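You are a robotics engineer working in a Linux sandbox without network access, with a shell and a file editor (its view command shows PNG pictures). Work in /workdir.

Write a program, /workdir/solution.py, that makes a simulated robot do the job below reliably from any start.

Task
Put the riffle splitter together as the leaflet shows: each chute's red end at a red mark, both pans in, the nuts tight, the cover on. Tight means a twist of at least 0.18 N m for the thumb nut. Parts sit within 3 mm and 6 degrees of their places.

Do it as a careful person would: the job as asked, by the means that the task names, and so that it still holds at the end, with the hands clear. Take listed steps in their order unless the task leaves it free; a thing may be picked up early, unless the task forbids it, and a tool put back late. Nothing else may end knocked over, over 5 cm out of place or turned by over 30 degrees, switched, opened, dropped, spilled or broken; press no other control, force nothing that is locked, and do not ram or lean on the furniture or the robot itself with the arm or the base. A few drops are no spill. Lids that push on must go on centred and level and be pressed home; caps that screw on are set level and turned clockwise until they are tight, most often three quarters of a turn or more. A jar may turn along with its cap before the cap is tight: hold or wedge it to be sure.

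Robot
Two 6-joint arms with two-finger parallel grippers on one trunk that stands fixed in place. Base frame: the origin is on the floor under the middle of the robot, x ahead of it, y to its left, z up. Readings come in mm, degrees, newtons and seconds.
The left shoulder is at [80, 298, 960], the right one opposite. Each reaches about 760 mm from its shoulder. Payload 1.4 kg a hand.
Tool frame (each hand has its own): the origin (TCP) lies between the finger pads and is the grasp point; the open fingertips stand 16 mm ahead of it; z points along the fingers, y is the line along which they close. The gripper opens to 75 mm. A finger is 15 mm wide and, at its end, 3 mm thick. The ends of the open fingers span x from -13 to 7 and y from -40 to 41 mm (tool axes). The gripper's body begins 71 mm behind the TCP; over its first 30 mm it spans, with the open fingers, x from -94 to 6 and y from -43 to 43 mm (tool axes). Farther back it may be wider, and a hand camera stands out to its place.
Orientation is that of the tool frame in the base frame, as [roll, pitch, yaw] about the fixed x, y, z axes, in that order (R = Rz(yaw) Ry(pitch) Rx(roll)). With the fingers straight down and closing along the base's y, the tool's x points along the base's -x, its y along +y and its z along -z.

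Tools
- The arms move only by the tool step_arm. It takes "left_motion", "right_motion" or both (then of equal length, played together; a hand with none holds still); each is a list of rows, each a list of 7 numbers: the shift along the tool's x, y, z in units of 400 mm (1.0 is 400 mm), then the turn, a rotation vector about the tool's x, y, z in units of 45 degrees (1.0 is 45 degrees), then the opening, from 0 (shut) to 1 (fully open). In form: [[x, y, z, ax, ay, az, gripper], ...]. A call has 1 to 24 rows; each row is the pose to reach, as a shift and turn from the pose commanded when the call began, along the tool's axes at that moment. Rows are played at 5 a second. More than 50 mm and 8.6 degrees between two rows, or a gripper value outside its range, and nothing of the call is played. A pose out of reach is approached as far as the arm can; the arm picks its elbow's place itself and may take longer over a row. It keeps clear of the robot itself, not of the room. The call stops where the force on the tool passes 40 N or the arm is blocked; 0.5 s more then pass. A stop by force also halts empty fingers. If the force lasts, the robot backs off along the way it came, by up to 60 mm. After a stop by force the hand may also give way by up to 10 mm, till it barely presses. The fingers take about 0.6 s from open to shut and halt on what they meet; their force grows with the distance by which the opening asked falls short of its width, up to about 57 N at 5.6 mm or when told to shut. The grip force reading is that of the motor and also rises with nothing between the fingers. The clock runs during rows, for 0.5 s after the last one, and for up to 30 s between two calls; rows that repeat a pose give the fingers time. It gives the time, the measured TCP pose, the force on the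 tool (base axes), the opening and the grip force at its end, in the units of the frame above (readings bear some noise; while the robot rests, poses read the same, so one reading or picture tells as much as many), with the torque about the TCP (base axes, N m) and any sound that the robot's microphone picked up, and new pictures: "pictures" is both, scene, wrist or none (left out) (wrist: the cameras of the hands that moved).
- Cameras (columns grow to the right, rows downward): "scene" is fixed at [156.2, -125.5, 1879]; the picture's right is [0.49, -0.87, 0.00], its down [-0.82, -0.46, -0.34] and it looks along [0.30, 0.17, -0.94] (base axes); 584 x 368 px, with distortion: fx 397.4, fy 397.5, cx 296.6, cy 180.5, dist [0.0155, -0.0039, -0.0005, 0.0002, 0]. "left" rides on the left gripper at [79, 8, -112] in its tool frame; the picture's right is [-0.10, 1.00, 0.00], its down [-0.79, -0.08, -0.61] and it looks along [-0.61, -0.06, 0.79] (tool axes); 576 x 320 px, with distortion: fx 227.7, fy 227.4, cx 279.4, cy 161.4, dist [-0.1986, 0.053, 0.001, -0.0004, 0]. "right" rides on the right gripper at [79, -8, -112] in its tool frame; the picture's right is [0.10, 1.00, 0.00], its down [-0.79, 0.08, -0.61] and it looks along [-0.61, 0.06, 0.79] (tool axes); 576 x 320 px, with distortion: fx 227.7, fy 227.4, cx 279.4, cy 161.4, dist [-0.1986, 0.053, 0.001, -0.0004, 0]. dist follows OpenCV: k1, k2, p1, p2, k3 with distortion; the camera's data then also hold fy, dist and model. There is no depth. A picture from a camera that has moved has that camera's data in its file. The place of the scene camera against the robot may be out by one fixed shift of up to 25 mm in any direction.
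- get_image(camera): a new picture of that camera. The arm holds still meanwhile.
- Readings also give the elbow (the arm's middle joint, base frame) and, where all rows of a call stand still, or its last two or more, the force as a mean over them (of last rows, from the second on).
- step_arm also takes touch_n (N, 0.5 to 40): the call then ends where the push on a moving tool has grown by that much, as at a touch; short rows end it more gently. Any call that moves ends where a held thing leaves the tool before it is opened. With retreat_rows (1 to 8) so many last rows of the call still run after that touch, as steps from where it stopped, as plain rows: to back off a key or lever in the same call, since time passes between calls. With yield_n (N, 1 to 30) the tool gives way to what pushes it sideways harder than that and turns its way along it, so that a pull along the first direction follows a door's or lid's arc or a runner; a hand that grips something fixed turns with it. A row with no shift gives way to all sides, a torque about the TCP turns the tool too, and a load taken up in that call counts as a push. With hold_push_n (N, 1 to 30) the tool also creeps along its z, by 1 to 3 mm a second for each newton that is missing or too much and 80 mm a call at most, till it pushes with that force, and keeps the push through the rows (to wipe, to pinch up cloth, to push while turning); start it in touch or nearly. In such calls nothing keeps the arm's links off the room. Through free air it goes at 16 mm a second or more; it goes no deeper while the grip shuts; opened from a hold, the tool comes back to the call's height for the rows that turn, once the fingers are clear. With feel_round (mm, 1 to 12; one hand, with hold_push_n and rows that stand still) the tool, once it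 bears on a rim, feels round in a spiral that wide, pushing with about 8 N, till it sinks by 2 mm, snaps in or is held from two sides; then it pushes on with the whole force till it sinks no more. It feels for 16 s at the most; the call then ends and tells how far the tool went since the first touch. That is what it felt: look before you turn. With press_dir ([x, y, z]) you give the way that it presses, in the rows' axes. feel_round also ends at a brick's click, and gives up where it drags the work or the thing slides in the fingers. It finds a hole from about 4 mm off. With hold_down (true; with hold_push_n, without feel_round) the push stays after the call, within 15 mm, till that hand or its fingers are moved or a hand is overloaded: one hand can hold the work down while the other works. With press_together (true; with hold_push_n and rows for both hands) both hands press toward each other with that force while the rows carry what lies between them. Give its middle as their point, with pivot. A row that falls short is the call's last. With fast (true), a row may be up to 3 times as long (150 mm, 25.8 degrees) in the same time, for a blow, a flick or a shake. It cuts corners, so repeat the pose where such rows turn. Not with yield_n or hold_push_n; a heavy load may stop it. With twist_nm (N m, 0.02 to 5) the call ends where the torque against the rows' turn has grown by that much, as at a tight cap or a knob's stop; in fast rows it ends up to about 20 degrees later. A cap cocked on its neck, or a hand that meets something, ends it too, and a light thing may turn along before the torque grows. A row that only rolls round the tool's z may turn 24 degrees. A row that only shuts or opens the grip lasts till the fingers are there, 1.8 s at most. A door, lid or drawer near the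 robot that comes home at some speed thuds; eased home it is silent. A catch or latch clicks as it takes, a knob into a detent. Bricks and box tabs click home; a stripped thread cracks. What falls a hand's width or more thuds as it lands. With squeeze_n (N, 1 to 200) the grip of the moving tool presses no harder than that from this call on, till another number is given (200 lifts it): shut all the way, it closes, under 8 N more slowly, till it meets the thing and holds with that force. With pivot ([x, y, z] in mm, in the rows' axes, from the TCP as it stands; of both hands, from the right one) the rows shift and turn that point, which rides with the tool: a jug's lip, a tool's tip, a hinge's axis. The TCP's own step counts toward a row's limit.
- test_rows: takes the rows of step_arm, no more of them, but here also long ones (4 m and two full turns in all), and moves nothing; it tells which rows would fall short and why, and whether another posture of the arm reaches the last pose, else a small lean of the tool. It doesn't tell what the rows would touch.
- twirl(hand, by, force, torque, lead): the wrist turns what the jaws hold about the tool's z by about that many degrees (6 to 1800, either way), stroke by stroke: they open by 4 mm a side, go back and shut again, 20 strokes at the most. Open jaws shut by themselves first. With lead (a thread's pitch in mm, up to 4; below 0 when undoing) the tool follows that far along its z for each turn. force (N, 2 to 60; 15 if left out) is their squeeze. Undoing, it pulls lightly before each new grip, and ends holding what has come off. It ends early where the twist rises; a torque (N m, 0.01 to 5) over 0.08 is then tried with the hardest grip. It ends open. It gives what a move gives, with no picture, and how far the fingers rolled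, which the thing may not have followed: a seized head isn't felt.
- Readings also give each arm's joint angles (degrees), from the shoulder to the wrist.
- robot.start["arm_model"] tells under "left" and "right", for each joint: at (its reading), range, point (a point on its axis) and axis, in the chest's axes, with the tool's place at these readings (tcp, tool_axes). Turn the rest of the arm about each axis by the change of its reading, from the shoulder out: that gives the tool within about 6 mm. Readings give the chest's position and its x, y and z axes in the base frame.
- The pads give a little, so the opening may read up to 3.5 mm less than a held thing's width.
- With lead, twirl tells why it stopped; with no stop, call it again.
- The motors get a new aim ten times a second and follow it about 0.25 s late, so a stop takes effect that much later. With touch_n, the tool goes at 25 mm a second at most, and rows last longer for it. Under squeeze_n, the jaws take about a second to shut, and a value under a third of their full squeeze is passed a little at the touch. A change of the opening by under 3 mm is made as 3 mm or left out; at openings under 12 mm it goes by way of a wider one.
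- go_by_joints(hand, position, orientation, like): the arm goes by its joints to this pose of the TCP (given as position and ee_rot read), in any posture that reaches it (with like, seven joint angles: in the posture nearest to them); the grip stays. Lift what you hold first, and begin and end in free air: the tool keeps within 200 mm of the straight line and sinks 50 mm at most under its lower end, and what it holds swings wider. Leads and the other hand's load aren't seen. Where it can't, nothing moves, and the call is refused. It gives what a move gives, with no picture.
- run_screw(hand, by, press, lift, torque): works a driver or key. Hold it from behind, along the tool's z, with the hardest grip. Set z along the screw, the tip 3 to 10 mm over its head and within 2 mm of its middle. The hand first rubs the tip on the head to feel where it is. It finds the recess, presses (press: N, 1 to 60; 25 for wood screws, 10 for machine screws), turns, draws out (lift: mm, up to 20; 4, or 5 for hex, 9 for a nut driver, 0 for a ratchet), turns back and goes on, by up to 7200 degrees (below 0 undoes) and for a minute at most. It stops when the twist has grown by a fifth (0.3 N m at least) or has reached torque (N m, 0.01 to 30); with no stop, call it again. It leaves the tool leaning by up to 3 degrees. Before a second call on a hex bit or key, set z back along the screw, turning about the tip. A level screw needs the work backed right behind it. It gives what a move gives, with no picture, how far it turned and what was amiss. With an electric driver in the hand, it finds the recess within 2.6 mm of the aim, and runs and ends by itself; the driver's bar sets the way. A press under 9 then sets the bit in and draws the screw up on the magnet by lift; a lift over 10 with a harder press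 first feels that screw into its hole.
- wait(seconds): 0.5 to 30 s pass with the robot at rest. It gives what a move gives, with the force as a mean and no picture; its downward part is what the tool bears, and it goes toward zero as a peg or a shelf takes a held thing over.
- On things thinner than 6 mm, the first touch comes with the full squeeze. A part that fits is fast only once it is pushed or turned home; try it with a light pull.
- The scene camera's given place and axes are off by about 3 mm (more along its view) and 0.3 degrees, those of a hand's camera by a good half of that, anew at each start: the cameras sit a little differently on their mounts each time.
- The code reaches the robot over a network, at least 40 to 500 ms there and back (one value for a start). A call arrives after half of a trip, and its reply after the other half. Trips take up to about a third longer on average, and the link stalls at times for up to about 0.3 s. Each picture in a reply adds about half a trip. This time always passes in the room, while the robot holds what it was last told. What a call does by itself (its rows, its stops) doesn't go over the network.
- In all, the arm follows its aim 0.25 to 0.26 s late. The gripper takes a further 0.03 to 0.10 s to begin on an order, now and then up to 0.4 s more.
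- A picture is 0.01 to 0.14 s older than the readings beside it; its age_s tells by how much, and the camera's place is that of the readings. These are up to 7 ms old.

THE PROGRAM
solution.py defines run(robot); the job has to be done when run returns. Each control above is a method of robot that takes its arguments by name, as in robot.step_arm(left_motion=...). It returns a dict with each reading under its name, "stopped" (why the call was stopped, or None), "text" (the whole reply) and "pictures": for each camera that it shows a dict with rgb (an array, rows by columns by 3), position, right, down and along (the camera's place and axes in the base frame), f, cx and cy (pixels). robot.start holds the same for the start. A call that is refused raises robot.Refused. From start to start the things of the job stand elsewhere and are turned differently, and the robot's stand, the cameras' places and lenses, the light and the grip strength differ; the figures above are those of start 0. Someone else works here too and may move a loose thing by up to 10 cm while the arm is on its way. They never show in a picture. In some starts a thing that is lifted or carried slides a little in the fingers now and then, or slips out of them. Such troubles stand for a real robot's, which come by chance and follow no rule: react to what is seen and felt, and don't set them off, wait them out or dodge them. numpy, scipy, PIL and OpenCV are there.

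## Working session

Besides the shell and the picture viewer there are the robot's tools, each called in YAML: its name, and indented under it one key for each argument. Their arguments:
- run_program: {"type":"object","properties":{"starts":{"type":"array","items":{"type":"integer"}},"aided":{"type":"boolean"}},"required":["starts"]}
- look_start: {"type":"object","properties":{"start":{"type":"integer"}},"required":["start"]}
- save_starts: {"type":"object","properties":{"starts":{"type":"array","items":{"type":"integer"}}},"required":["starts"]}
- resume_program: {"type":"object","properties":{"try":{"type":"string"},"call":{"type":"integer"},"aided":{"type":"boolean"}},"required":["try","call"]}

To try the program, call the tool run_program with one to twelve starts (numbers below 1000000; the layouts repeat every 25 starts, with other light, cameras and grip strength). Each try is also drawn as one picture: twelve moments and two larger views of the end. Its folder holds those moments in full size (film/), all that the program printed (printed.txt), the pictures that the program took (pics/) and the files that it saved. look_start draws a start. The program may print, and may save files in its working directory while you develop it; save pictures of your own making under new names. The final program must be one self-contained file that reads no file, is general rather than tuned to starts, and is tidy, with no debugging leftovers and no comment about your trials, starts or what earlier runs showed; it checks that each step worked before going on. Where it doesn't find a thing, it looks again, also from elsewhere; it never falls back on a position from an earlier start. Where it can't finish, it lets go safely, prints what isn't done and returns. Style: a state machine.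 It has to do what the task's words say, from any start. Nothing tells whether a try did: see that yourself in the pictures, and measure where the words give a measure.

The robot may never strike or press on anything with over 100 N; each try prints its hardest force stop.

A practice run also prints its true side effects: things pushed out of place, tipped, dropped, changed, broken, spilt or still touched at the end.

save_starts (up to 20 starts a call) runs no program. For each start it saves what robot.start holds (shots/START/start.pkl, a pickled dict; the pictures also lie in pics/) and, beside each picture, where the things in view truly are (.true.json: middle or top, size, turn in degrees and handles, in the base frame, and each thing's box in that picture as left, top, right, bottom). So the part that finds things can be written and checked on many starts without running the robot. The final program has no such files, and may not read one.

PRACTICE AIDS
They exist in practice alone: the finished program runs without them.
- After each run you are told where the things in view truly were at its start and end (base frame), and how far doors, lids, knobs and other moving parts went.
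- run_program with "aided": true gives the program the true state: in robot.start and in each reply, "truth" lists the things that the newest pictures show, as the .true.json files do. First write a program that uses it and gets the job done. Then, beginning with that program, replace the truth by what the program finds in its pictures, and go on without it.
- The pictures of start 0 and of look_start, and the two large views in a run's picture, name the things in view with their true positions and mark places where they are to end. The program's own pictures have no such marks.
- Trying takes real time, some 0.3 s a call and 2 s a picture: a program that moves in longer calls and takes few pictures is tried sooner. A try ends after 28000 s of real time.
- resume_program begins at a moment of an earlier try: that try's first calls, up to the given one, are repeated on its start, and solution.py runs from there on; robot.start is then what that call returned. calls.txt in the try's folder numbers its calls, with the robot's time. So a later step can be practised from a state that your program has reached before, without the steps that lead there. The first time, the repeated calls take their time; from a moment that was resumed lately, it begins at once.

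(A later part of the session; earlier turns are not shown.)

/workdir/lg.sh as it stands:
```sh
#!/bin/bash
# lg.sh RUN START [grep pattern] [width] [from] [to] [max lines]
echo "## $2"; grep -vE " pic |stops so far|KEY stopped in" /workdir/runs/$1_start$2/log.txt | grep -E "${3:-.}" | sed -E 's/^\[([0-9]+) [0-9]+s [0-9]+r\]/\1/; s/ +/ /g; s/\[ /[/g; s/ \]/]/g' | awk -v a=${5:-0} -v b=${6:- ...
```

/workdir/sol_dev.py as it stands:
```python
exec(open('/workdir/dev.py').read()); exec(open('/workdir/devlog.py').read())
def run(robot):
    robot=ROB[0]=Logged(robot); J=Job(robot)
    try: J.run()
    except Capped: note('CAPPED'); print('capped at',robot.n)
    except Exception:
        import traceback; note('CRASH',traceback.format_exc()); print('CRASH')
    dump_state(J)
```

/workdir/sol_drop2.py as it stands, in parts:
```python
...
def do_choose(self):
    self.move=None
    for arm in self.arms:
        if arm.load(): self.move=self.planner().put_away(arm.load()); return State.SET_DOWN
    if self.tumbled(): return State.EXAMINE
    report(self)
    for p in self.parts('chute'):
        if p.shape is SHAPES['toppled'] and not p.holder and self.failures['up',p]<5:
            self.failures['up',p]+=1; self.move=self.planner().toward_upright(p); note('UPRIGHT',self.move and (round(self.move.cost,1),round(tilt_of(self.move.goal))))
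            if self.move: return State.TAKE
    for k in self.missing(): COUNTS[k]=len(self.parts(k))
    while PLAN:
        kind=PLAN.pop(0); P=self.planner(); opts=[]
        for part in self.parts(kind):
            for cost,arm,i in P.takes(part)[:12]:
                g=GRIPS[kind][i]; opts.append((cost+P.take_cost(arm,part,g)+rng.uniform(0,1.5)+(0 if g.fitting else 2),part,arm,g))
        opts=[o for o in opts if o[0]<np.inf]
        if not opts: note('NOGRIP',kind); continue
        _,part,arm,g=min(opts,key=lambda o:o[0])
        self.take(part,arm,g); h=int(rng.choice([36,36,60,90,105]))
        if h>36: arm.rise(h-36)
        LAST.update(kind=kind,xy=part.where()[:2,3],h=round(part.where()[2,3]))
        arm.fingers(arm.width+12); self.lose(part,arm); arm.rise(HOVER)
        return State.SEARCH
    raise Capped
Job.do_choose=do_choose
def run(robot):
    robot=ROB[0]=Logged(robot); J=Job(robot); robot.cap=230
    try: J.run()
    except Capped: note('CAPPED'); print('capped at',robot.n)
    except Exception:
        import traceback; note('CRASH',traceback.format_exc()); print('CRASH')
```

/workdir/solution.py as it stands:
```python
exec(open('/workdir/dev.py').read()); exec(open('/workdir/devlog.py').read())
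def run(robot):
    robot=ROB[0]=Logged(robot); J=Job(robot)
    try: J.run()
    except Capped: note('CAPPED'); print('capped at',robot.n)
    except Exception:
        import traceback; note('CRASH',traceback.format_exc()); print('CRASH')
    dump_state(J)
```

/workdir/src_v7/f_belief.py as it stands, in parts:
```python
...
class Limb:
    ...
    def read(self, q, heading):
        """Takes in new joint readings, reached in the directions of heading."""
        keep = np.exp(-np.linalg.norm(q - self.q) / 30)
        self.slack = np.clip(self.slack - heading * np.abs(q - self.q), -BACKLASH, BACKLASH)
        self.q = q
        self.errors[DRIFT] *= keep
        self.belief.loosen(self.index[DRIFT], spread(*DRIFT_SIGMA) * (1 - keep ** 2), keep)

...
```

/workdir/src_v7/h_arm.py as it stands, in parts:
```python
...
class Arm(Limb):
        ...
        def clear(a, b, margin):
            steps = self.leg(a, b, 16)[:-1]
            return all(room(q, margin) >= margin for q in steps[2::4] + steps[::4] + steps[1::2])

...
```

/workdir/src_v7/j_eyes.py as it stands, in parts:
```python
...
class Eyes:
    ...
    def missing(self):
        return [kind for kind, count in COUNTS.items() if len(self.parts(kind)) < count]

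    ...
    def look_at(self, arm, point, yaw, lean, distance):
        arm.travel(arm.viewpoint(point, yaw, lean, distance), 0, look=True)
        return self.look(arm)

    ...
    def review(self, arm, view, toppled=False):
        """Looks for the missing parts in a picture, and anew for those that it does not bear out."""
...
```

```bash
cd /workdir && cat src/f_belief.py; sed -n 76,160p src/b_shape.py
```

```text
# ---------------------------------------------------------------- what is known, and how well
# One Kalman filter holds the bench's height, each arm's hidden errors and the pose of each part.
# Its coordinates are those of the base frame, but with z = 0 on the bench top.

BENCH_HEIGHT = 740.0                  # first guess
OFFSETS, DRIFT, MOUNT = slice(0, 6), slice(6, 12), slice(12, 18)
DRIFT_SIGMA = np.array([.2, .25, .3, .3, .3, .3])
BACKLASH = np.array([.15, .05, .05, .05, .11, .11])
BLOOM = 1.0                           # pixels by which a black outline may seem wider or narrower all round


class Limb:
    """The hidden errors of one arm and its camera."""

    def __init__(self, belief, sign, mount):
        self.belief, self.sign, self.given_mount = belief, sign, mount
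        self.errors = np.zeros(18)
        self.index = belief.grow(spread(*[2.5] * 6, *DRIFT_SIGMA, 1.3, 1.3, 2.8, .2, .2, .2))
        self.q, self.slack = np.zeros(6), np.zeros(6)
        belief.limbs.append(self)

    def read(self, q, heading):
        """Takes in new joint readings, reached in the directions of heading."""
        keep = np.exp(-np.linalg.norm(q - self.q) / 30)
        self.slack = np.clip(self.slack - heading * np.abs(q - self.q), -BACKLASH, BACKLASH)
        self.q = q
        self.errors[DRIFT] *= keep
        self.belief.loosen(self.index[DRIFT], spread(*DRIFT_SIGMA) * (1 - keep ** 2), keep)

    def hidden(self):
        """True joint angles less their readings."""
        return self.errors[OFFSETS] + self.errors[DRIFT] + self.slack

    def mount(self):
        return self.given_mount @ shift(*self.errors[MOUNT][:3]) @ turn(self.errors[MOUNT][3:])

    def where(self, q=None):
        return shift(z=-self.belief.height) @ chain(self.sign, (self.q if q is None else q) + self.hidden())[0]

    def joints(self, pose):
        """The readings at which the tool truly has this pose."""
        return joints_for(self.sign, shift(z=self.belief.height) @ pose) - self.hidden()

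    def placed(self):
        """The tool's pose, and its twist for each entry of the state."""
        T, axes, points = chain(self.sign, self.q + self.hidden())
        rates = np.zeros((6, len(self.belief.cov)))
        rates[2, 0] = -1
        rates[:, self.index[OFFSETS]] = rates[:, self.index[DRIFT]] = twists(axes, points - self.belief.height * EZ)
        return shift(z=-self.belief.height) @ T, rates

    def camera(self):
        T, rates = self.placed()
        T = T @ self.mount()
        rates[:, self.index[MOUNT]] = body_twists(T)
        return T, rates


def image_normals(view, local, points, tangents, outs):
    """Pixels of edge points, their outward normals in the picture, and how squarely each edge is seen."""
    seen = apply(local, points)
    pixels = view.project(seen)
    along = view.project(seen + tangents @ local[:3, :3].T) - pixels
    normals = unit(along[:, ::-1] * [1, -1])
    outward = np.sum((view.project(seen + outs @ local[:3, :3].T) - pixels) * normals, 1)
    return pixels, np.where(outward[:, None] < 0, -normals, normals), np.linalg.norm(along, axis=1) * seen[:, 2] / view.lens[0, 0]


class Part:
    """A part with its pose on its holder: the bench (None), a limb or another part."""
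    masked = True

    def __init__(self, belief, kind, pose, cov, holder=None):
        self.belief, self.kind = belief, kind
        self.shape = SHAPES.get('toppled' if kind == 'chute' and tilt_of(pose) > 45 else kind)
        self.holder, self.pose = holder, pose
        self.index = belief.grow(cov) if cov is not None else None
        self.match = self.shown = 0
        self.seat = self.source = None

    def where(self):
        return self.holder.where() @ self.pose if self.holder else self.pose

    def placed(self):
        T, rates = self.holder.placed() if self.holder else (np.eye(4), np.zeros((6, len(self.belief.cov))))
        T = T @ self.pose
        if self.index is not None:
            rates[:, self.index] = body_twists(T)
        return T, rates

    def put(self, holder, where, cov):
        self.holder, self.pose = holder, inv(holder.where()) @ where if holder else where
        self.belief.loosen(self.index, cov, 0)

    def unsettle(self, cov):
        """Adds doubt that is given at the tool for a held part, and else at the part's middle along the bench's axes."""
        pose = self.where()
        place = self.holder.where() if isinstance(self.holder, Limb) else shift(*apply(pose, self.shape.middle))
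        self.belief.loosen(self.index, about(inv(pose) @ place, cov))

    def lies_flat(self):
        return self.kind == 'chute' and abs(self.where()[2, 1]) > 0.95

    def edges(self, view, camera):
        """The edge points that the camera sees: their places on the part, normals in the picture and kinds."""
        local = inv(camera) @ self.where()
        eye = inv(local)[:3, 3]
        shape = SHAPES['flat'] if self.lies_flat() else self.shape
        points, tangents, outs, materials, kinds = shape.outline(eye, np.clip(np.linalg.norm(eye) / 40, 3, 9))
        pixels, normals, square = image_normals(view, local, points, tangents, outs)
        keep = (apply(local, points)[:, 2] > 30) & view.open_at(pixels) & (square > 0.2)
        keep &= apply(self.where(), points)[:, 2] > self.shape.foot
        points, pixels, normals, materials, kinds = (a[keep] for a in (points, pixels, normals, materials, kinds))
        if not len(points):
            return points, normals, kinds
        seen = apply(local, points)
        rays = np.vstack([unit(seen), view.rays(pixels + 2.2 * normals), view.rays(pixels - 1.2 * normals)])
        depth, material = (a.reshape(3, -1) for a in self.belief.cast(camera, rays, self.belief.parts))
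        far, border = np.linalg.norm(seen, axis=1), kinds < 0
        kinds = np.where(border, np.where(materials == BLACK, DARK, self.shape.border), kinds)
        plain = (material[1] != materials) & (material[2] == materials) & ((kinds == DARK) | (BLUENESS[material[1]] > 0))
        keep = (depth[0] > far - 3) & (depth[1] > far - 12) & (plain | ~border)
        flip = (kinds == HUE) & (BLUENESS[materials] < BLUENESS[material[1]])
        return points[keep], np.where(flip[:, None], -normals, normals)[keep], kinds[keep]

    def support(self, view, camera):
        """For each colour that the part brings into the picture, the share of its pixels that do show it."""
        seen = apply(inv(camera) @ self.where(), self.shape.skin)
        pixels = view.project(seen[seen[:, 2] > 0.5 * np.linalg.norm(seen, axis=1)]).clip(0, view.size)
        if len(pixels) < len(seen) / 3:
            return {}
        pixels = np.stack(np.meshgrid(*np.linspace(pixels.min(0), pixels.max(0), 44).T), -1)
        shown, area = view.material_at(pixels).ravel(), np.prod(pixels[1, 1] - pixels[0, 0])
        rays, others = view.rays(pixels), [part for part in self.belief.parts if part is not self]
        (behind, plain), (depth, own) = (self.belief.cast(camera, rays, parts) for parts in (others, [self]))
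        counts = (depth < behind) & (shown != NOTHING) & (plain != NOTHING) & (COLOUR[own] != COLOUR[plain])
        chosen = {colour: counts & (COLOUR[own] == colour) for colour in (BLUE, STEEL, RED)}
        return {colour: float(np.mean(COLOUR[shown[these]] == colour)) for colour, these in chosen.items()
                if these.sum() * area > (14 if colour == RED else 60)}


class Fingers(Part):
    """The open fingers' outline, which tells how the camera sits on the hand."""
    masked = False

    def __init__(self, limb, width):
        super().__init__(limb.belief, 'fingers', np.eye(4), None, limb)
        lines = (((6, 2.9, 12), (6, 6.65, -9), 1), ((6, 9.2, -17), (6, 17.9, -38), 1), ((-15.2, 0, 8), (-36.6, 0, -25), -1))
        self.lines = np.array([[(point + width / 2 * EY) * flip, unit(np.subtract(b, a)) * flip, out * EY * flip]
                               for a, b, out in lines for point in np.linspace(a, b, 9) for flip in (1, np.array([1, -1, 1]))])

    def edges(self, view, camera):
        normals = image_normals(view, inv(camera) @ self.where(), *self.lines.transpose(1, 0, 2))[1]
        return self.lines[:, 0], normals, np.full(len(normals), DARK)


class Belief:
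    def __init__(self, height):
        self.height, self.cov = height, spread(20)
        self.limbs, self.parts, self.walls, self.unknown = [], [], [], []

    def grow(self, cov):
        old = len(self.cov)
        self.cov = block_diag(self.cov, cov)
        return np.arange(old, len(self.cov))

    def loosen(self, index, cov, keep=1.0):
        self.cov[index] *= keep
        self.cov[:, index] *= keep
        self.cov[np.ix_(index, index)] += cov

    def add(self, kind, pose, cov):
        self.parts.append(Part(self, kind, pose, cov))
        return self.parts[-1]

    def save(self):
        return (self.height, [limb.errors.copy() for limb in self.limbs], [(part, part.pose) for part in self.parts],
                self.cov.copy())

    def restore(self, saved, change=None):
        self.height, self.cov, self.parts = saved[0], saved[3].copy(), [part for part, _ in saved[2]]
        change = np.zeros(len(self.cov)) if change is None else change
        self.height += change[0]
        for limb, errors in zip(self.limbs, saved[1]):
            limb.errors = errors + change[limb.index]
        for part, pose in saved[2]:
            part.pose = pose @ shift(*change[part.index[:3]]) @ turn(change[part.index[3:]])

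    def cast(self, camera, rays, parts):
        """Depth and material along rays of the camera, with these parts on the bench."""
        down = -rays @ camera[2, :3]
        depth = np.where(down > 0.05, camera[2, 3] / np.maximum(down, 0.05) + 2, np.inf)
        material = np.where(down > 0.05, BENCH, NOTHING)
        for shape, pose in self.walls + [(part.shape, part.where()) for part in parts]:
            local = inv(camera) @ pose
            near = np.flatnonzero(np.linalg.norm(np.cross(rays, apply(local, shape.middle)), axis=1) < shape.radius)
            if len(near):
                d, m = shape.cast(inv(local)[:3, 3], rays[near] @ local[:3, :3])
                front = d < depth[near]
                depth[near[front]], material[near[front]] = d[front], m[front]
        return depth, material

    @staticmethod
    def rows(view, camera, part, points, normals):
        """Where points of a part fall in the picture, and how their shifts along normals depend on the state."""
        pose, rates = part.placed()
        world = apply(pose, points)
        seen = apply(inv(camera[0]), world)
        pull = np.einsum('ni,nij->nj', normals, view.slopes(seen)) @ camera[0][:3, :3].T
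        return view.project(seen), np.c_[pull, np.cross(world, pull) * np.radians(1)], rates - camera[1]

    def align(self, view, limb, frame):
        """Brings the frame's blue roughly onto the blue of a picture, from farther off than its edges would be found."""
        pixels = np.stack(np.meshgrid(*[np.arange(0., size, 4) for size in view.size]), -1)
        blue = cv2.copyMakeBorder(np.float32([0, 1, -1, -1, -1, 0])[view.material_at(pixels)], *[25] * 4, cv2.BORDER_CONSTANT)
        for _ in range(2):
            camera = limb.camera()
            drawn = self.cast(camera[0], view.rays(pixels), [frame])[1].reshape(pixels.shape[:2]) == BLUE
            scores = cv2.matchTemplate(blue, drawn.astype(np.float32), cv2.TM_CCORR)
            miss = 4.0 * (np.array(cv2.minMaxLoc(scores)[3]) - 25)
            _, rows, rates = self.rows(view, camera, frame, np.tile([-30, 0, 20], (2, 1)), np.eye(2))
            rows = rows @ rates
            gain = self.cov @ rows.T @ np.linalg.inv(rows @ self.cov @ rows.T + spread(2, 2))
            self.restore(self.save(), gain @ miss)

    def leap(self, view, limb, parts):
        """Tries a grid of the three changes of state that move the picture most; gives the best and the doubt left."""
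        camera, rates, fits = limb.camera(), [], []
        for part in parts:
            points, normals, kinds = part.edges(view, camera[0])
            if len(points) >= 4:
                pixels, rows, twist = self.rows(view, camera, part, points, normals)
                rates.append(rows @ twist)
                fits.append(view.responses(pixels, normals, kinds, 22, part.masked)[1])
        if sum(map(len, rates)) < 12:
            return np.zeros(len(self.cov)), self.cov
        rates, fits = np.vstack(rates), gaussian_filter1d(np.sqrt(np.vstack(fits).clip(0, 0.4)), 1.5, axis=1)
        power, patterns = (a[..., -3:] for a in np.linalg.eigh(rates @ self.cov @ rates.T))
        ways = self.cov @ rates.T @ patterns / np.sqrt(power)
        moves = rates @ ways
        counts = np.clip(np.percentile(np.abs(moves), 85, axis=0) * 3.6, 1, 14).astype(int)
        grid = corners_of(*[np.linspace(-4, 4, 2 * count + 1) for count in counts])
        at = (2 * grid @ moves.T + fits.shape[1] / 2).astype(int).clip(0, fits.shape[1] - 1)
        scores = fits[np.arange(len(fits)), at].sum(1) - 0.05 * np.sqrt(len(fits)) * np.sum(grid ** 2, axis=1)
        return ways @ grid[scores.argmax()], self.cov - ways * (1 - (0.9 / counts) ** 2) @ ways.T

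    def observe(self, view, limb, parts, rounds=4):
        """Fits the state to the edges of these parts in one picture; each part notes how well it matched."""
        saved, prior = self.save(), self.cov.copy()
        change, rough = self.leap(view, limb, parts)
        self.restore(saved, change)
        cov = rough
        for step in range(rounds):
            found, camera = [], limb.camera()
            for part in parts:
                points, normals, kinds = part.edges(view, camera[0])
                part.shown, part.match = len(points), 0.0
                if len(points) < 4:
                    continue
                pixels, rows, rates = self.rows(view, camera, part, points, normals)
                wide, tight = (np.sqrt(np.sum(rows @ (rates @ c @ rates.T) * rows, 1).clip(0)) for c in (rough, cov))
                sigma = np.maximum(np.minimum(wide, 14) * 0.5 ** step, 2 * tight.clip(0.5, 7))
                offset, strength = view.find_edges(pixels, normals, kinds, sigma, part.masked)
                weight = np.clip(strength / 0.25, 0, 1) ** 2 * (strength > 0.06)
                part.match = float(np.mean((strength > 0.08) & (np.abs(offset) < 1.5)))
                found.append((part, points, normals, pixels + offset[:, None] * normals, weight, sigma, kinds == DARK))
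            for _ in range(3):
                info, drive, camera = np.zeros_like(prior), np.zeros(len(prior)), limb.camera()
                for part, points, normals, goals, weight, sigma, dark in found:
                    pixels, rows, rates = self.rows(view, camera, part, points, normals)
                    miss = np.sum((goals - pixels) * normals, 1)
                    w = weight / (1 + (miss / (0.8 * sigma)) ** 2) ** 2 / (1.0 + (0.5 * sigma) ** 2)
                    weighted = rows.T * w - np.outer(rows.T @ (w * dark), w * dark) / (w @ dark + BLOOM ** -2)
                    info += rates.T @ (weighted @ rows) @ rates
                    drive += rates.T @ (weighted @ miss)
                cov = np.linalg.solve(np.eye(len(prior)) + prior @ info, prior)
                change = cov @ (drive + info @ change)
                self.restore(saved, change)
        self.cov = (cov + cov.T) / 2
        FOUND[0] = found  # DEV
        return found  # DEV



    def rims_round(self, x, y, z, kind):
        for k in (1, -1):
            self.rim((k * x, 4 - y, z), (k * x, y - 4, z), kind)
            self.rim((4 - x, k * y, z), (x - 4, k * y, z), kind)

    def mark(self, a, b, out, face):
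        """The border of a red patch on a face."""
        self.rims.append((np.array(a, float), np.array(b, float), out, face, REDNESS))

    def sheet(self, corners, face):
        """A face that is brighter than what lies round it."""
        corners = np.array(corners, float)
        self.rims += [(a, b, a + b - 2 * corners.mean(0), face, BRIGHT) for a, b in zip(corners, np.roll(corners, 1, 0))]

    def outline(self, eye, spacing):
        """Points of the outline seen from eye, each with its tangent, outward way, material and fixed kind."""
        rows = []

        def line(a, b, out, material, kind=-1):
            length = np.linalg.norm(b - a)
            count = max(1, round(length / spacing * (2 if kind == REDNESS and self.radius < 50 else 1)))
            points = a + np.outer((np.arange(count) + 0.5) / count, b - a)
            rows.append(np.hstack([points, np.tile([*(b - a) / length, *out, material, kind], (count, 1))]))

        for a, b, n, m, material in self.edges:
            if (n @ (eye - a) > 0) != (m @ (eye - a) > 0):
                line(a, b, n + m, material)
        for a, b, out, face, kind in self.rims:
            if kind == RIM or face @ unit(eye - a) > 0.15:
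                line(a, b, unit(out), STEEL, kind)
        for a, b, radius, material in self.rods:
            w = unit(b - a)
            toward = eye - a - w * (w @ (eye - a))
            u = unit(toward)
            v = np.cross(w, u)
            graze = np.arccos(min(radius / np.linalg.norm(toward), 1))
            for t in (graze, -graze):
                n = np.cos(t) * u + np.sin(t) * v
                line(a + radius * n, b + radius * n, n, material)
            count = max(3, round(np.pi * radius / spacing * 1.5))
            for end, way in ((a, -w), (b, w)):
                arc = (-graze, graze) if way @ (eye - end) < 0 else (graze, 2 * np.pi - graze)
                for t in np.linspace(*arc, count + 2)[1:-1]:
                    n = np.cos(t) * u + np.sin(t) * v
                    rows.append([[*(end + radius * n), *np.cross(w, n), *(n + way), material, -1]])
        rows = np.vstack(rows)
        return rows[:, :3], rows[:, 3:6], rows[:, 6:9], rows[:, 9].astype(int), rows[:, 10].astype(int)

    def cast(self, eye, rays):
        """Distance to the first solid along each ray, and its material."""
        normals = self.planes[..., :3].astype(np.float32)
        room = (self.planes[..., 3] - self.planes[..., :3] @ eye).astype(np.float32)
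        rate = np.einsum('spk,rk->psr', normals, rays.astype(np.float32), optimize=True)
        t = room.T[..., None] / np.where(np.abs(rate) < 1e-7, np.float32(1e-7), rate)
        enter = np.where(rate < -1e-7, t, -np.inf).max(0)
        leave = np.where(rate < -1e-7, np.inf, t).min(0)
        enter[(enter > leave) | (enter < 0)] = np.inf
        distance = enter.min(0)
        return distance, np.where(np.isfinite(distance), self.materials[enter.argmin(0)], NOTHING)

    def distance(self, points):
        """How far each point is at least from the solids; negative inside."""
        over = np.einsum('spk,rk->psr', self.planes[..., :3], points, optimize=True)
        return (over - self.planes[..., 3].T[..., None]).max(0).min(0)


def clearance(movers, obstacles, enough=30.0):
    """Least distance, up to enough, from placed shapes to the bench and to other placed shapes."""
    for a, A in movers:
        enough = min(enough, (a.skin @ A[2, :3]).min() + A[2, 3])
        middle = apply(A, a.middle)
        for b, B in obstacles:
            inside = (middle - B[:3, 3]) @ B[:3, :3]
            if np.linalg.norm(inside - inside.clip(b.low, b.high)) > a.radius + enough:
                continue
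            local = inv(B) @ A
            for points, solid in ((apply(local, a.skin), b), (apply(inv(local), b.skin), a)):
                points = points[((points > solid.low - enough) & (points < solid.high + enough)).all(1)]
                if len(points):
                    enough = min(enough, solid.distance(points).min())
            if enough < -3:
                return enough
    return enough
```

```bash
cd /workdir && sed -e "s/^PLAN=.*/PLAN=['nut']*14/" -e "s/arm.fingers(arm.width+12)/arm.fingers(arm.width+4.5)/" -e "s/\[36,36,60,90,105\]/[36,36,36,60,95]/" -e "s/robot.cap=230/robot.cap=170/" sol_drop2.py > sol_drop3.py && python - <<'EOF'
s=open('/workdir/sol_drop3.py').read()
s=s.replace("        return State.SEARCH\n","""        self.lost.clear(); p=np.r_[LAST['xy'],0]
        for yaw,lean in SECOND_LOOKS[:2]:
            view=self.look_at(arm,p,yaw,lean,110); self.review(arm,view)
            if 'nut' not in self.missing(): break
        return State.CHOOSE
""")
open('/workdir/sol_drop3.py','w').write(s)
EOF
cp sol_drop3.py solution.py
```

```text
(no output)
```

run_program:
  starts: [1,2,3,12,18,23]
  aided: true

```text
start 1: the program ran to its end; ended at 341 s after 143 calls; force stops 0; side effects: none; picture: runs/028_start1/film.png
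truly, at the start (base frame, mm): splitter frame middle [500.0, -49.0, 805.0], turned 102.0 degrees; chute middle [387.0, 136.0, 765.0], turned -88.0 degrees; chute middle [381.0, 182.0, 765.0], turned 69.0 degrees; chute middle [397.0, 235.0, 765.0], turned 89.0 degrees; chute middle [371.0, 282.0, 765.0], turned -103.0 degrees; chute middle [407.0, 358.0, 765.0], turned -84.0 degrees; chute middle [520.0, 139.0, 765.0], turned -83.0 degrees; chute middle [601.0, 137.0, 765.0], turned 91.0 degrees; chute middle [472.0, 245.0, 765.0], turned -87.0 degrees; chute middle [482.0, 286.0, 765.0], turned -85.0 degrees; chute middle [512.0, 355.0, 765.0], turned 178.0 degrees; catch pan middle [580.0, 260.0, 761.0], turned -80.0 degrees; catch pan middle [689.0, 309.0, 761.0], turned 84.0 degrees; hopper middle [392.0, -404.0, 763.0], turned -90.0 degrees; dust cover middle [519.0, -450.0, 756.0], turned -82.0 degrees; thumb nut middle [573.0, -268.0, 748.0], turned -137.0 degrees
truly, at the end (base frame, mm): splitter frame middle [500.0, -49.0, 805.0], turned 102.0 degrees; chute middle [387.0, 136.0, 765.0], turned -88.0 degrees; chute middle [381.0, 182.0, 765.0], turned 69.0 degrees; chute middle [397.0, 235.0, 765.0], turned 89.0 degrees; chute middle [371.0, 282.0, 765.0], turned -103.0 degrees; chute middle [407.0, 358.0, 765.0], turned -84.0 degrees; chute middle [520.0, 139.0, 765.0], turned -83.0 degrees; chute middle [601.0, 137.0, 765.0], turned 91.0 degrees; chute middle [472.0, 245.0, 765.0], turned -87.0 degrees; chute middle [482.0, 286.0, 765.0], turned -85.0 degrees; chute middle [512.0, 355.0, 765.0], turned 178.0 degrees; catch pan middle [580.0, 260.0, 761.0], turned -80.0 degrees; catch pan middle [689.0, 309.0, 761.0], turned 84.0 degrees; hopper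 middle [392.0, -404.0, 763.0], turned -90.0 degrees; dust cover middle [519.0, -450.0, 756.0], turned -82.0 degrees; thumb nut middle [566.0, -267.0, 748.0], turned -136.0 degrees
capped at 143

start 2: the program ran to its end; ended at 98 s after 31 calls; force stops 0; side effects: none; picture: runs/028_start2/film.png
truly, at the start (base frame, mm): splitter frame middle [494.0, -76.0, 805.0], turned -81.0 degrees; chute middle [400.0, 132.0, 765.0], turned -88.0 degrees; chute middle [386.0, 168.0, 765.0], turned 93.0 degrees; chute middle [384.0, 257.0, 765.0], turned 49.0 degrees; chute middle [347.0, 341.0, 765.0], turned -130.0 degrees; chute middle [422.0, 418.0, 765.0], turned 127.0 degrees; chute middle [470.0, 135.0, 765.0], turned -101.0 degrees; chute middle [405.0, 207.0, 765.0], turned 80.0 degrees; chute middle [456.0, 289.0, 765.0], turned -68.0 degrees; chute middle [416.0, 346.0, 765.0], turned -75.0 degrees; chute middle [493.0, 366.0, 765.0], turned 4.0 degrees; catch pan middle [559.0, 249.0, 761.0], turned -90.0 degrees; catch pan middle [701.0, 272.0, 761.0], turned 106.0 degrees; hopper middle [404.0, -432.0, 763.0], turned -96.0 degrees; dust cover middle [554.0, -411.0, 756.0], turned -89.0 degrees; thumb nut middle [657.0, -338.0, 748.0], turned -28.0 degrees
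truly, at the end (base frame, mm): splitter frame middle [494.0, -76.0, 805.0], turned -81.0 degrees; chute middle [400.0, 132.0, 765.0], turned -88.0 degrees; chute middle [386.0, 168.0, 765.0], turned 93.0 degrees; chute middle [384.0, 257.0, 765.0], turned 49.0 degrees; chute middle [347.0, 341.0, 765.0], turned -130.0 degrees; chute middle [422.0, 418.0, 765.0], turned 127.0 degrees; chute middle [470.0, 135.0, 765.0], turned -101.0 degrees; chute middle [405.0, 207.0, 765.0], turned 80.0 degrees; chute middle [456.0, 289.0, 765.0], turned -68.0 degrees; chute middle [416.0, 346.0, 765.0], turned -75.0 degrees; chute middle [493.0, 366.0, 765.0], turned 4.0 degrees; catch pan middle [559.0, 249.0, 761.0], turned -90.0 degrees; catch pan middle [701.0, 272.0, 761.0], turned 106.0 degrees; hopper middle [404.0, -432.0, 763.0], turned -96.0 degrees; dust cover middle [554.0, -411.0, 756.0], turned -89.0 degrees; thumb nut middle [664.0, -287.0, 753.0], turned -4.0 degrees
capped at 31

start 3: the program ran to its end; ended at 356 s after 158 calls; force stops 0; side effects: none; picture: runs/028_start3/film.png
truly, at the start (base frame, mm): splitter frame middle [503.0, -72.0, 805.0], turned -97.0 degrees; chute middle [376.0, 135.0, 765.0], turned -79.0 degrees; chute middle [370.0, 173.0, 765.0], turned 95.0 degrees; chute middle [399.0, 224.0, 765.0], turned 104.0 degrees; chute middle [381.0, 265.0, 765.0], turned -82.0 degrees; chute middle [404.0, 368.0, 765.0], turned 112.0 degrees; chute middle [457.0, 116.0, 765.0], turned 109.0 degrees; chute middle [477.0, 163.0, 765.0], turned 108.0 degrees; chute middle [479.0, 215.0, 765.0], turned -88.0 degrees; chute middle [453.0, 310.0, 765.0], turned 65.0 degrees; chute middle [496.0, 410.0, 765.0],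 turned -3.0 degrees; catch pan middle [572.0, 243.0, 761.0], turned -87.0 degrees; catch pan middle [696.0, 269.0, 761.0], turned -101.0 degrees; hopper middle [428.0, -439.0, 763.0], turned -88.0 degrees; dust cover middle [543.0, -370.0, 756.0], turned -90.0 degrees; thumb nut middle [624.0, -267.0, 748.0], turned 179.0 degrees
truly, at the end (base frame, mm): splitter frame middle [503.0, -72.0, 805.0], turned -97.0 degrees; chute middle [376.0, 135.0, 765.0], turned -79.0 degrees; chute middle [370.0, 173.0, 765.0], turned 95.0 degrees; chute middle [399.0, 224.0, 765.0], turned 104.0 degrees; chute middle [381.0, 265.0, 765.0], turned -82.0 degrees; chute middle [404.0, 368.0, 765.0], turned 112.0 degrees; chute middle [457.0, 116.0, 765.0], turned 109.0 degrees; chute middle [477.0, 163.0, 765.0], turned 108.0 degrees; chute middle [479.0, 215.0, 765.0], turned -88.0 degrees; chute middle [453.0, 310.0, 765.0], turned 65.0 degrees; chute middle [496.0, 410.0, 765.0], turned -3.0 degrees; catch pan middle [572.0, 243.0, 761.0], turned -87.0 degrees; catch pan middle [696.0, 269.0, 761.0], turned -101.0 degrees; hopper middle [428.0, -439.0, 763.0], turned -88.0 degrees; dust cover middle [543.0, -370.0, 756.0], turned -90.0 degrees; thumb nut middle [581.0, -245.0, 748.0], turned -56.0 degrees
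capped at 158

start 12: the program ran to its end; ended at 353 s after 132 calls; force stops 0; side effects: none; picture: runs/028_start12/film.png
truly, at the start (base frame, mm): splitter frame middle [499.0, -46.0, 805.0], turned -81.0 degrees; chute middle [400.0, 133.0, 765.0], turned -92.0 degrees; chute middle [403.0, 212.0, 765.0], turned 105.0 degrees; chute middle [338.0, 178.0, 765.0], turned -175.0 degrees; chute middle [376.0, 284.0, 765.0], turned -80.0 degrees; chute middle [394.0, 346.0, 765.0], turned 75.0 degrees; chute middle [482.0, 142.0, 765.0], turned -96.0 degrees; chute middle [496.0, 184.0, 765.0], turned 96.0 degrees; chute middle [494.0, 218.0, 765.0], turned -92.0 degrees; chute middle [498.0, 303.0, 765.0], turned -155.0 degrees; chute middle [460.0, 377.0, 765.0], turned -43.0 degrees; catch pan middle [578.0, 255.0, 761.0], turned -85.0 degrees; catch pan middle [715.0, 249.0, 761.0], turned -73.0 degrees; hopper middle [401.0, -436.0, 763.0], turned -92.0 degrees; dust cover middle [544.0, -501.0, 756.0], turned 86.0 degrees; thumb nut middle [554.0, -235.0, 748.0], turned 88.0 degrees
truly, at the end (base frame, mm): splitter frame middle [499.0, -46.0, 805.0], turned -81.0 degrees; chute middle [400.0, 133.0, 765.0], turned -92.0 degrees; chute middle [403.0, 212.0, 765.0], turned 105.0 degrees; chute middle [338.0, 178.0, 765.0], turned -175.0 degrees; chute middle [376.0, 284.0, 765.0], turned -80.0 degrees; chute middle [394.0, 346.0, 765.0], turned 75.0 degrees; chute middle [482.0, 142.0, 765.0], turned -96.0 degrees; chute middle [496.0, 184.0, 765.0], turned 96.0 degrees; chute middle [494.0, 218.0, 765.0], turned -92.0 degrees; chute middle [498.0, 303.0, 765.0], turned -155.0 degrees; chute middle [460.0, 377.0,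 765.0], turned -43.0 degrees; catch pan middle [578.0, 255.0, 761.0], turned -85.0 degrees; catch pan middle [715.0, 249.0, 761.0], turned -73.0 degrees; hopper middle [401.0, -436.0, 763.0], turned -92.0 degrees; dust cover middle [544.0, -501.0, 756.0], turned 86.0 degrees; thumb nut middle [554.0, -235.0, 748.0], turned 88.0 degrees
capped at 132

start 18: the program ran to its end; ended at 364 s after 147 calls; force stops 0; side effects: none; picture: runs/028_start18/film.png
truly, at the start (base frame, mm): splitter frame middle [477.0, -39.0, 805.0], turned -90.0 degrees; chute middle [312.0, 197.0, 765.0], turned -82.0 degrees; chute middle [391.0, 218.0, 765.0], turned 66.0 degrees; chute middle [325.0, 283.0, 765.0], turned -75.0 degrees; chute middle [313.0, 332.0, 765.0], turned 116.0 degrees; chute middle [348.0, 378.0, 765.0], turned -98.0 degrees; chute middle [465.0, 138.0, 765.0], turned -99.0 degrees; chute middle [453.0, 208.0, 765.0], turned 14.0 degrees; chute middle [388.0, 280.0, 765.0], turned 27.0 degrees; chute middle [421.0, 341.0, 765.0], turned -95.0 degrees; chute middle [391.0, 432.0, 765.0], turned 71.0 degrees; catch pan middle [518.0, 290.0, 761.0], turned -90.0 degrees; catch pan middle [648.0, 315.0, 761.0], turned 65.0 degrees; hopper middle [364.0, -380.0, 763.0], turned -92.0 degrees; dust cover middle [504.0, -322.0, 756.0], turned -88.0 degrees; thumb nut middle [639.0, -273.0, 748.0], turned -60.0 degrees
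truly, at the end (base frame, mm): splitter frame middle [477.0, -39.0, 805.0], turned -90.0 degrees; chute middle [312.0, 197.0, 765.0], turned -82.0 degrees; chute middle [391.0, 218.0, 765.0], turned 66.0 degrees; chute middle [325.0, 283.0, 765.0], turned -75.0 degrees; chute middle [313.0, 332.0, 765.0], turned 116.0 degrees; chute middle [348.0, 378.0, 765.0], turned -98.0 degrees; chute middle [465.0, 138.0, 765.0], turned -99.0 degrees; chute middle [453.0, 208.0, 765.0], turned 14.0 degrees; chute middle [388.0, 280.0, 765.0], turned 27.0 degrees; chute middle [421.0, 341.0, 765.0], turned -95.0 degrees; chute middle [391.0, 432.0, 765.0], turned 71.0 degrees; catch pan middle [518.0, 290.0, 761.0], turned -90.0 degrees; catch pan middle [648.0, 315.0, 761.0], turned 65.0 degrees; hopper middle [364.0, -380.0, 763.0], turned -92.0 degrees; dust cover middle [504.0, -321.0, 756.0], turned -88.0 degrees; thumb nut middle [639.0, -273.0, 748.0], turned -60.0 degrees
capped at 147

start 23: the program ran to its end; ended at 240 s after 84 calls; force stops 0; side effects: none; picture: runs/028_start23/film.png
truly, at the start (base frame, mm): splitter frame middle [505.0, -81.0, 805.0], turned -85.0 degrees; chute middle [426.0, 102.0, 765.0], turned -82.0 degrees; chute middle [407.0, 207.0, 765.0], turned 86.0 degrees; chute middle [350.0, 123.0, 765.0], turned 40.0 degrees; chute middle [384.0, 282.0, 765.0], turned -119.0 degrees; chute middle [431.0, 380.0, 765.0], turned 14.0 degrees; chute middle [505.0, 117.0, 765.0], turned -178.0 degrees; chute middle [560.0, 101.0, 765.0], turned 113.0 degrees; chute middle [481.0, 242.0, 765.0], turned -80.0 degrees; chute middle [470.0, 293.0, 765.0], turned -101.0 degrees; chute middle [472.0, 360.0, 765.0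], turned 180.0 degrees; catch pan middle [570.0, 279.0, 761.0], turned -85.0 degrees; catch pan middle [700.0, 275.0, 761.0], turned -91.0 degrees; hopper middle [386.0, -390.0, 763.0], turned -90.0 degrees; dust cover middle [534.0, -360.0, 756.0], turned -80.0 degrees; thumb nut middle [666.0, -375.0, 748.0], turned 156.0 degrees
truly, at the end (base frame, mm): splitter frame middle [505.0, -81.0, 805.0], turned -85.0 degrees; chute middle [426.0, 102.0, 765.0], turned -82.0 degrees; chute middle [407.0, 207.0, 765.0], turned 86.0 degrees; chute middle [350.0, 123.0, 765.0], turned 40.0 degrees; chute middle [384.0, 282.0, 765.0], turned -119.0 degrees; chute middle [431.0, 380.0, 765.0], turned 14.0 degrees; chute middle [505.0, 117.0, 765.0], turned -178.0 degrees; chute middle [560.0, 101.0, 765.0], turned 113.0 degrees; chute middle [481.0, 242.0, 765.0], turned -80.0 degrees; chute middle [470.0, 293.0, 765.0], turned -101.0 degrees; chute middle [472.0, 360.0, 765.0], turned 180.0 degrees; catch pan middle [570.0, 279.0, 761.0], turned -85.0 degrees; catch pan middle [700.0, 275.0, 761.0], turned -91.0 degrees; hopper middle [386.0, -390.0, 763.0], turned -90.0 degrees; dust cover middle [534.0, -360.0, 756.0], turned -80.0 degrees; thumb nut middle [731.0, -315.0, 748.0], turned 16.0 degrees
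capped at 84
```

```bash
cd /workdir && cp sol_dev.py solution.py; for s in 1 2 3 12 18 23; do ./lg.sh 028 $s "RESULT|NOGRIP" 400 | sed -E 's/np.float64//g; s/array//g; s/RESULT nut//; s/missing//' | sed -E "s/'|\(|\)//g" | cut -c1-125; done
```

```text
## 1
27  h 69 from [569. -292.] true [[572.0, -268.0, 748.0], -137.0, 0] mine [[568., -293., 8.], 0, 0.87]  []
37  h 92 from [561. -292.] true [[563.0, -269.0, 748.0], -137.0, 0] mine [[560., -293., 8.], 0, 0.86]  []
46  h 59 from [563. -291.] true [[566.0, -268.0, 748.0], -136.0, 0] mine [[562., -292., 8.], 0, 0.86]  []
57  h 33 from [561. -291.] true [[564.0, -268.0, 748.0], -136.0, 0] mine [[560., -291., 8.], 0, 0.91]  []
66  h 60 from [564. -290.] true [[567.0, -267.0, 748.0], -136.0, 0] mine [[563., -290., 8.], 0, 0.82]  []
76  h 68 from [567. -291.] true [[571.0, -268.0, 748.0], -136.0, 0] mine [[567., -292., 8.], 0, 1.0]  []
85  h 93 from [568. -292.] true [[571.0, -268.0, 748.0], -135.0, 0] mine [[567., -292., 8.], 0, 0.82]  []
93  h 35 from [568. -292.] true [[569.0, -268.0, 748.0], -135.0, 0] mine [[566., -292., 8.], 0, 0.95]  []
102  h 36 from [567. -293.] true [[570.0, -269.0, 748.0], -135.0, 0] mine [[566., -293., 8.], 0, 0.73]  []
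112  h 38 from [569. -292.] true [[572.0, -269.0, 748.0], -135.0, 0] mine [[568., -292., 8.], 0, 0.86]  []
124  h 35 from [570. -291.] true [[574.0, -268.0, 748.0], -135.0, 0] mine [[571., -292., 8.], 0, 0.91]  []
134  h 96 from [564. -290.] true [[565.0, -269.0, 748.0], -135.0, 0] mine [[561., -293., 8.], 0, 0.68]  []
143  h 38 from [564. -290.] true [[566.0, -267.0, 748.0], -136.0, 0] mine [[563., -291., 8.], 0, 0.91]  []
## 2
31  h 94 from [659. -333.] true [[664.0, -287.0, 753.0], -4.0, 90] mine [[711., -416., 8.], 0, 1.0]  [nut]
31 NOGRIP nut
31 NOGRIP nut
31 NOGRIP nut
31 NOGRIP nut
31 NOGRIP nut
31 NOGRIP nut
31 NOGRIP nut
31 NOGRIP nut
31 NOGRIP nut
31 NOGRIP nut
31 NOGRIP nut
31 NOGRIP nut
31 NOGRIP nut
## 3
29  h 32 from [643. -330.] true [[624.0, -267.0, 748.0], 179.0, 0] mine [[642., -330., 8.], 0, 1.0]  []
41  h 83 from [636. -329.] true [[624.0, -267.0, 748.0], 179.0, 0] mine [[635., -328., 8.], 0, 1.0]  []
50  h 34 from [635. -328.] true [[613.0, -239.0, 748.0], -180.0, 0] mine [[634., -328., 8.], 0, 0.91]  []
62  h 54 from [629. -330.] true [[613.0, -239.0, 748.0], -180.0, 0] mine [[627., -393., 8.], 0, 1.0]  []
71  h 98 from [634. -234.] true [[619.0, -240.0, 748.0], 180.0, 0] mine [[633., -234., 8.], 0, 1.0]  []
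80  h 62 from [637. -234.] true [[622.0, -241.0, 748.0], 180.0, 0] mine [[631., -236., 8.], 0, 0.73]  []
89  h 34 from [626. -393.] true [[622.0, -241.0, 748.0], 180.0, 0] mine [[628., -395., 8.], 0, 1.0]  []
103  h 61 from [638. -233.] true [[624.0, -240.0, 748.0], -180.0, 0] mine [[633., -234., 8.], 0, 0.52]  []
113  h 34 from [636. -235.] true [[623.0, -239.0, 748.0], 180.0, 0] mine [[630., -233., 8.], 0, 0.55]  []
123  h 62 from [632. -232.] true [[581.0, -245.0, 748.0], -56.0, 180] mine [[590., -240., 8.], 0, 1.0]  []
134  h 31 from [624. -395.] true [[581.0, -245.0, 748.0], -56.0, 180] mine [[625., -394., 8.], 0, 0.87]  []
146  h 31 from [622. -396.] true [[581.0, -245.0, 748.0], -56.0, 180] mine [[617., -395., 8.], 0, 1.0]  []
158  h 96 from [618. -397.] true [[581.0, -245.0, 748.0], -56.0, 180] mine [[617., -392., 8.], 0, 1.0]  []
## 12
26  h 30 from [634. -435.] true [[554.0, -235.0, 748.0], 88.0, 0] mine [[634., -434., 8.], 0, 1.0]  []
34  h 34 from [633. -433.] true [[554.0, -235.0, 748.0], 88.0, 0] mine [[632., -433., 8.], 0, 1.0]  []
45  h 61 from [630. -431.] true [[554.0, -235.0, 748.0], 88.0, 0] mine [[618., -416., 8.], 0, 0.77]  []
54  h 98 from [624. -420.] true [[554.0, -235.0, 748.0], 88.0, 0] mine [[622., -419., 8.], 0, 0.83]  []
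66  h 33 from [627. -420.] true [[554.0, -235.0, 748.0], 88.0, 0] mine [[625., -419., 8.], 0, 0.96]  []
75  h 38 from [629. -419.] true [[554.0, -235.0, 748.0], 88.0, 0] mine [[628., -418., 8.], 0, 0.83]  []
92  h 62 from [632. -417.] true [[554.0, -235.0, 748.0], 88.0, 0] mine [[630., -417., 8.], 0, 0.91]  []
## 18
25  h 32 from [582. -429.] true [[639.0, -273.0, 748.0], -60.0, 0] mine [[581., -429., 8.], 0, 1.0]  []
34  h 101 from [587. -431.] true [[639.0, -273.0, 748.0], -60.0, 0] mine [[590., -433., 8.], 0, 1.0]  []
43  h 98 from [597. -435.] true [[639.0, -273.0, 748.0], -60.0, 0] mine [[597., -434., 8.], 0, 1.0]  []
54  h 37 from [600. -437.] true [[639.0, -273.0, 748.0], -60.0, 0] mine [[600., -436., 8.], 0, 1.0]  []
63  h 35 from [600. -437.] true [[639.0, -273.0, 748.0], -60.0, 0] mine [[600., -436., 8.], 0, 1.0]  []
73  h 66 from [605. -436.] true [[639.0, -273.0, 748.0], -60.0, 0] mine [[605., -436., 8.], 0, 1.0]  []
82  h 59 from [607. -436.] true [[639.0, -273.0, 748.0], -60.0, 0] mine [[607., -436., 8.], 0, 1.0]  []
93  h 98 from [606. -433.] true [[639.0, -273.0, 748.0], -60.0, 0] mine [[607., -435., 8.], 0, 1.0]  []
102  h 36 from [608. -434.] true [[639.0, -273.0, 748.0], -60.0, 0] mine [[608., -434., 8.], 0, 0.95]  []
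110  h 38 from [614. -436.] true [[639.0, -273.0, 748.0], -60.0, 0] mine [[614., -435., 8.], 0, 1.0]  []
120  h 37 from [611. -435.] true [[639.0, -273.0, 748.0], -60.0, 0] mine [[549., -436., 8.], 0, 0.88]  []
129  h 58 from [543. -434.] true [[639.0, -273.0, 748.0], -60.0, 0] mine [[539., -458., 8.], 0, 1.0]  []
139  h 38 from [538. -460.] true [[639.0, -273.0, 748.0], -60.0, 0] mine [[540., -464., 8.], 0, 1.0]  []
147  h 35 from [541. -460.] true [[639.0, -273.0, 748.0], -60.0, 0] mine [[540., -464., 8.], 0, 1.0]  []
## 23
27  h 29 from [656. -387.] true [[725.0, -310.0, 748.0], 13.0, 0] mine [[655., -387., 8.], 0, 0.96]  []
36  h 101 from [662. -387.] true [[725.0, -310.0, 748.0], 13.0, 0] mine [[661., -387., 8.], 0, 0.91]  []
48  h 40 from [665. -389.] true [[725.0, -310.0, 748.0], 13.0, 0] mine [[720., -324., 8.], 0, 0.89]  [nut]
60  h 32 from [718. -325.] true [[724.0, -313.0, 748.0], 14.0, 0] mine [[722., -325., 8.], 0, 0.79]  []
72  h 39 from [720. -325.] true [[726.0, -313.0, 748.0], 14.0, 0] mine [[724., -325., 8.], 0, 0.83]  []
84  h 91 from [723. -327.] true [[731.0, -315.0, 748.0], 16.0, 0] mine [[731., -327., 8.], 0, 0.79]  []
84 NOGRIP nut
84 NOGRIP nut
84 NOGRIP nut
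84 NOGRIP nut
84 NOGRIP nut
84 NOGRIP nut
84 NOGRIP nut
84 NOGRIP nut
```

```bash
cd /workdir && cat > t77.py <<'EOF'
import re,glob
for f in sorted(glob.glob('runs/02[1-7]_start*/log.txt')):
    L=open(f).read().split('\n'); n=0
    if 'RESULT' in '\n'.join(L): continue
    for i,l in enumerate(L):
        m=re.search(r'MOVE (\w+) (\[.*?\])',l)
        if m: kind,pos=m.groups()
        if '  take [' in l: n+=1
        if re.search('TROUBLE.*(not where|been moved|missed)',l):
            fo=next((x for x in L[i-6:i+60] if 'found '+str(kind) in x),'')
            print(f[5:17],'after picks',n,kind,re.sub(r'\s+',' ',pos),l[l.find('TROUBLE')+8:][:32],re.sub(r'\s+',' ',fo[fo.find('found'):]))
EOF
python t77.py
```

```text
021_start100 after picks 12 hopper [ 421. -297. 0.] the hopper is not where it was found hopper [ 406. -366. 0.] 0 0
021_start101 after picks 1 pan [601. 236. 0.] the pan is not where it was found pan [615. 292. 0.] 8 0
021_start102 after picks 6 chute [464. 143. -0.] the chute is not where it was found chute [464. 143. 0.] -10 0
021_start104 after picks 8 chute [416. 137. -0.] the fingers missed the chute 
021_start104 after picks 9 chute [395. 297. -0.] the fingers missed the chute 
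021_start104 after picks 10 chute [579. 20. 154.] the chute is not where it was found chute [427. 137. -0.] -74 0
021_start104 after picks 12 chute [579. 56. 134.] the chute is not where it was found chute [388. 72. 7.] -175 90
021_start104 after picks 13 chute [575. 21. 128.] the chute is not where it was 
021_start104 after picks 14 chute [572. -49. 110.] the chute is not where it was found chute [ 406. -118. 7.] -175 90
021_start105 after picks 1 pan [578. 298. -0.] the pan is not where it was found pan [588. 301. 0.] -4 0
021_start105 after picks 8 chute [396. 324. 0.] the fingers missed the chute 
021_start106 after picks 19 cover [ 552. -392. -0.] the fingers missed the cover found cover [ 462. -375. 0.] -6 0
021_start106 after picks 19 cover [ 551. -390. -0.] the cover is not where it was found cover [ 462. -375. 0.] -6 0
021_start107 after picks 15 nut [ 690. -329. -0.] the nut is not where it was found nut [ 652. -330. -0.] 0 0
021_start107 after picks 15 nut [ 652. -330. -0.] the nut is not where it was found nut [ 635. -326. -0.] 0 0
021_start108 after picks 2 pan [655. 351. -0.] the pan is not where it was found pan [567. 334. 0.] -1 0
021_start108 after picks 2 pan [567. 334. 0.] the pan is not where it was found pan [618. 270. -0.] -3 0
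021_start108 after picks 20 nut [ 705. -322. 0.] the fingers missed the nut 
021_start110 after picks 21 nut [ 728. -318. 0.] the fingers missed the nut found nut [ 728. -296. 0.] 0 0
021_start110 after picks 22 nut [ 728. -318. 0.] the fingers missed the nut found nut [ 728. -296. 0.] 0 0
021_start110 after picks 22 nut [ 728. -316. 0.] the nut is not where it was found nut [ 728. -296. 0.] 0 0
021_start114 after picks 2 pan [678. 407. -0.] the pan is not where it was found pan [722. 391. -0.] -22 0
021_start114 after picks 18 nut [ 734. -314. -0.] the fingers missed the nut 
021_start114 after picks 18 nut [ 734. -314. -0.] the fingers missed the nut 
021_start114 after picks 18 nut [ 734. -314. -0.] the fingers missed the nut 
021_start114 after picks 18 nut [ 734. -314. -0.] the fingers missed the nut 
021_start114 after picks 18 nut [ 734. -314. -0.] the fingers missed the nut 
022_start104 after picks 1 pan [633. 279. 0.] the fingers missed the pan found pan [646. 226. 0.] 8 0
022_start104 after picks 2 pan [634. 280. 0.] the fingers missed the pan found pan [646. 226. 0.] 8 0
022_start104 after picks 3 pan [642. 280. 0.] the fingers missed the pan found pan [646. 226. 0.] 8 0
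022_start104 after picks 4 pan [640. 286. 0.] the fingers missed the pan found pan [646. 226. 0.] 8 0
022_start123 after picks 0 pan [721. 264. -0.] the pan has been moved found pan [580. 261. 0.] 3 0
023_start200 after picks 1 chute [342. 443. 8.] the chute has been moved found chute [471. 370. -0.] 6 0
023_start200 after picks 2 chute [364. 414. 8.] the chute is not where it was 
023_start202 after picks 1 chute [455. 148. 0.] the chute has been moved 
023_start206 after picks 1 chute [379. 279. 26.] the chute has been moved found chute [430. 204. -0.] -32 0
023_start206 after picks 1 chute [430. 204. -0.] the chute has been moved 
023_start207 after picks 1 chute [468. 287. 0.] the chute has been moved 
023_start208 after picks 2 chute [ 315. -111. 26.] the fingers missed the chute 
023_start208 after picks 3 chute [ 315. -111. 26.] the fingers missed the chute 
023_start208 after picks 4 chute [ 314. -111. 26.] the fingers missed the chute 
023_start208 after picks 5 chute [ 314. -113. 26.] the fingers missed the chute 
024_start311 after picks 5 chute [387. 143. 0.] the chute is not where it was found chute [472. 140. -0.] 8 0
024_start313 after picks 6 chute [513. 162. -0.] the chute is not where it was found chute [515. 162. -0.] 8 0
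024_start313 after picks 8 chute [373. 101. -0.] the chute is not where it was found chute [373. 101. -0.] 100 0
024_start315 after picks 15 hopper [ 404. -400. 0.] the hopper is not where it was found hopper [ 373. -478. 0.] -166 0
024_start316 after picks 1 pan [710. 372. -0.] the pan is not where it was found pan [664. 432. 0.] -21 0
024_start320 after picks 9 chute [386. 149. 0.] the chute is not where it was found chute [374. 317. -0.] 42 0
026_start501 after picks 17 nut [ 570. -294. -0.] the nut is not where it was found nut [ 626. -354. -0.] 0 0
026_start505 after picks 18 cover [ 557. -259. -0.] the cover is not where it was found cover [ 498. -253. 0.] 5 0
026_start523 after picks 14 hopper [ 379. -399. 0.] the hopper is not where it was found hopper [ 412. -468. 0.] 179 0
027_start604 after picks 3 pan [747. 307. -0.] the pan is not where it was found pan [769. 353. 0.] -9 0
027_start620 after picks 1 pan [691. 269. -0.] the pan is not where it was found pan [747. 344. 0.] -11 0
027_start624 after picks 0 pan [631. 317. -0.] the pan is not where it was found pan [649. 391. -0.] 3 0
```

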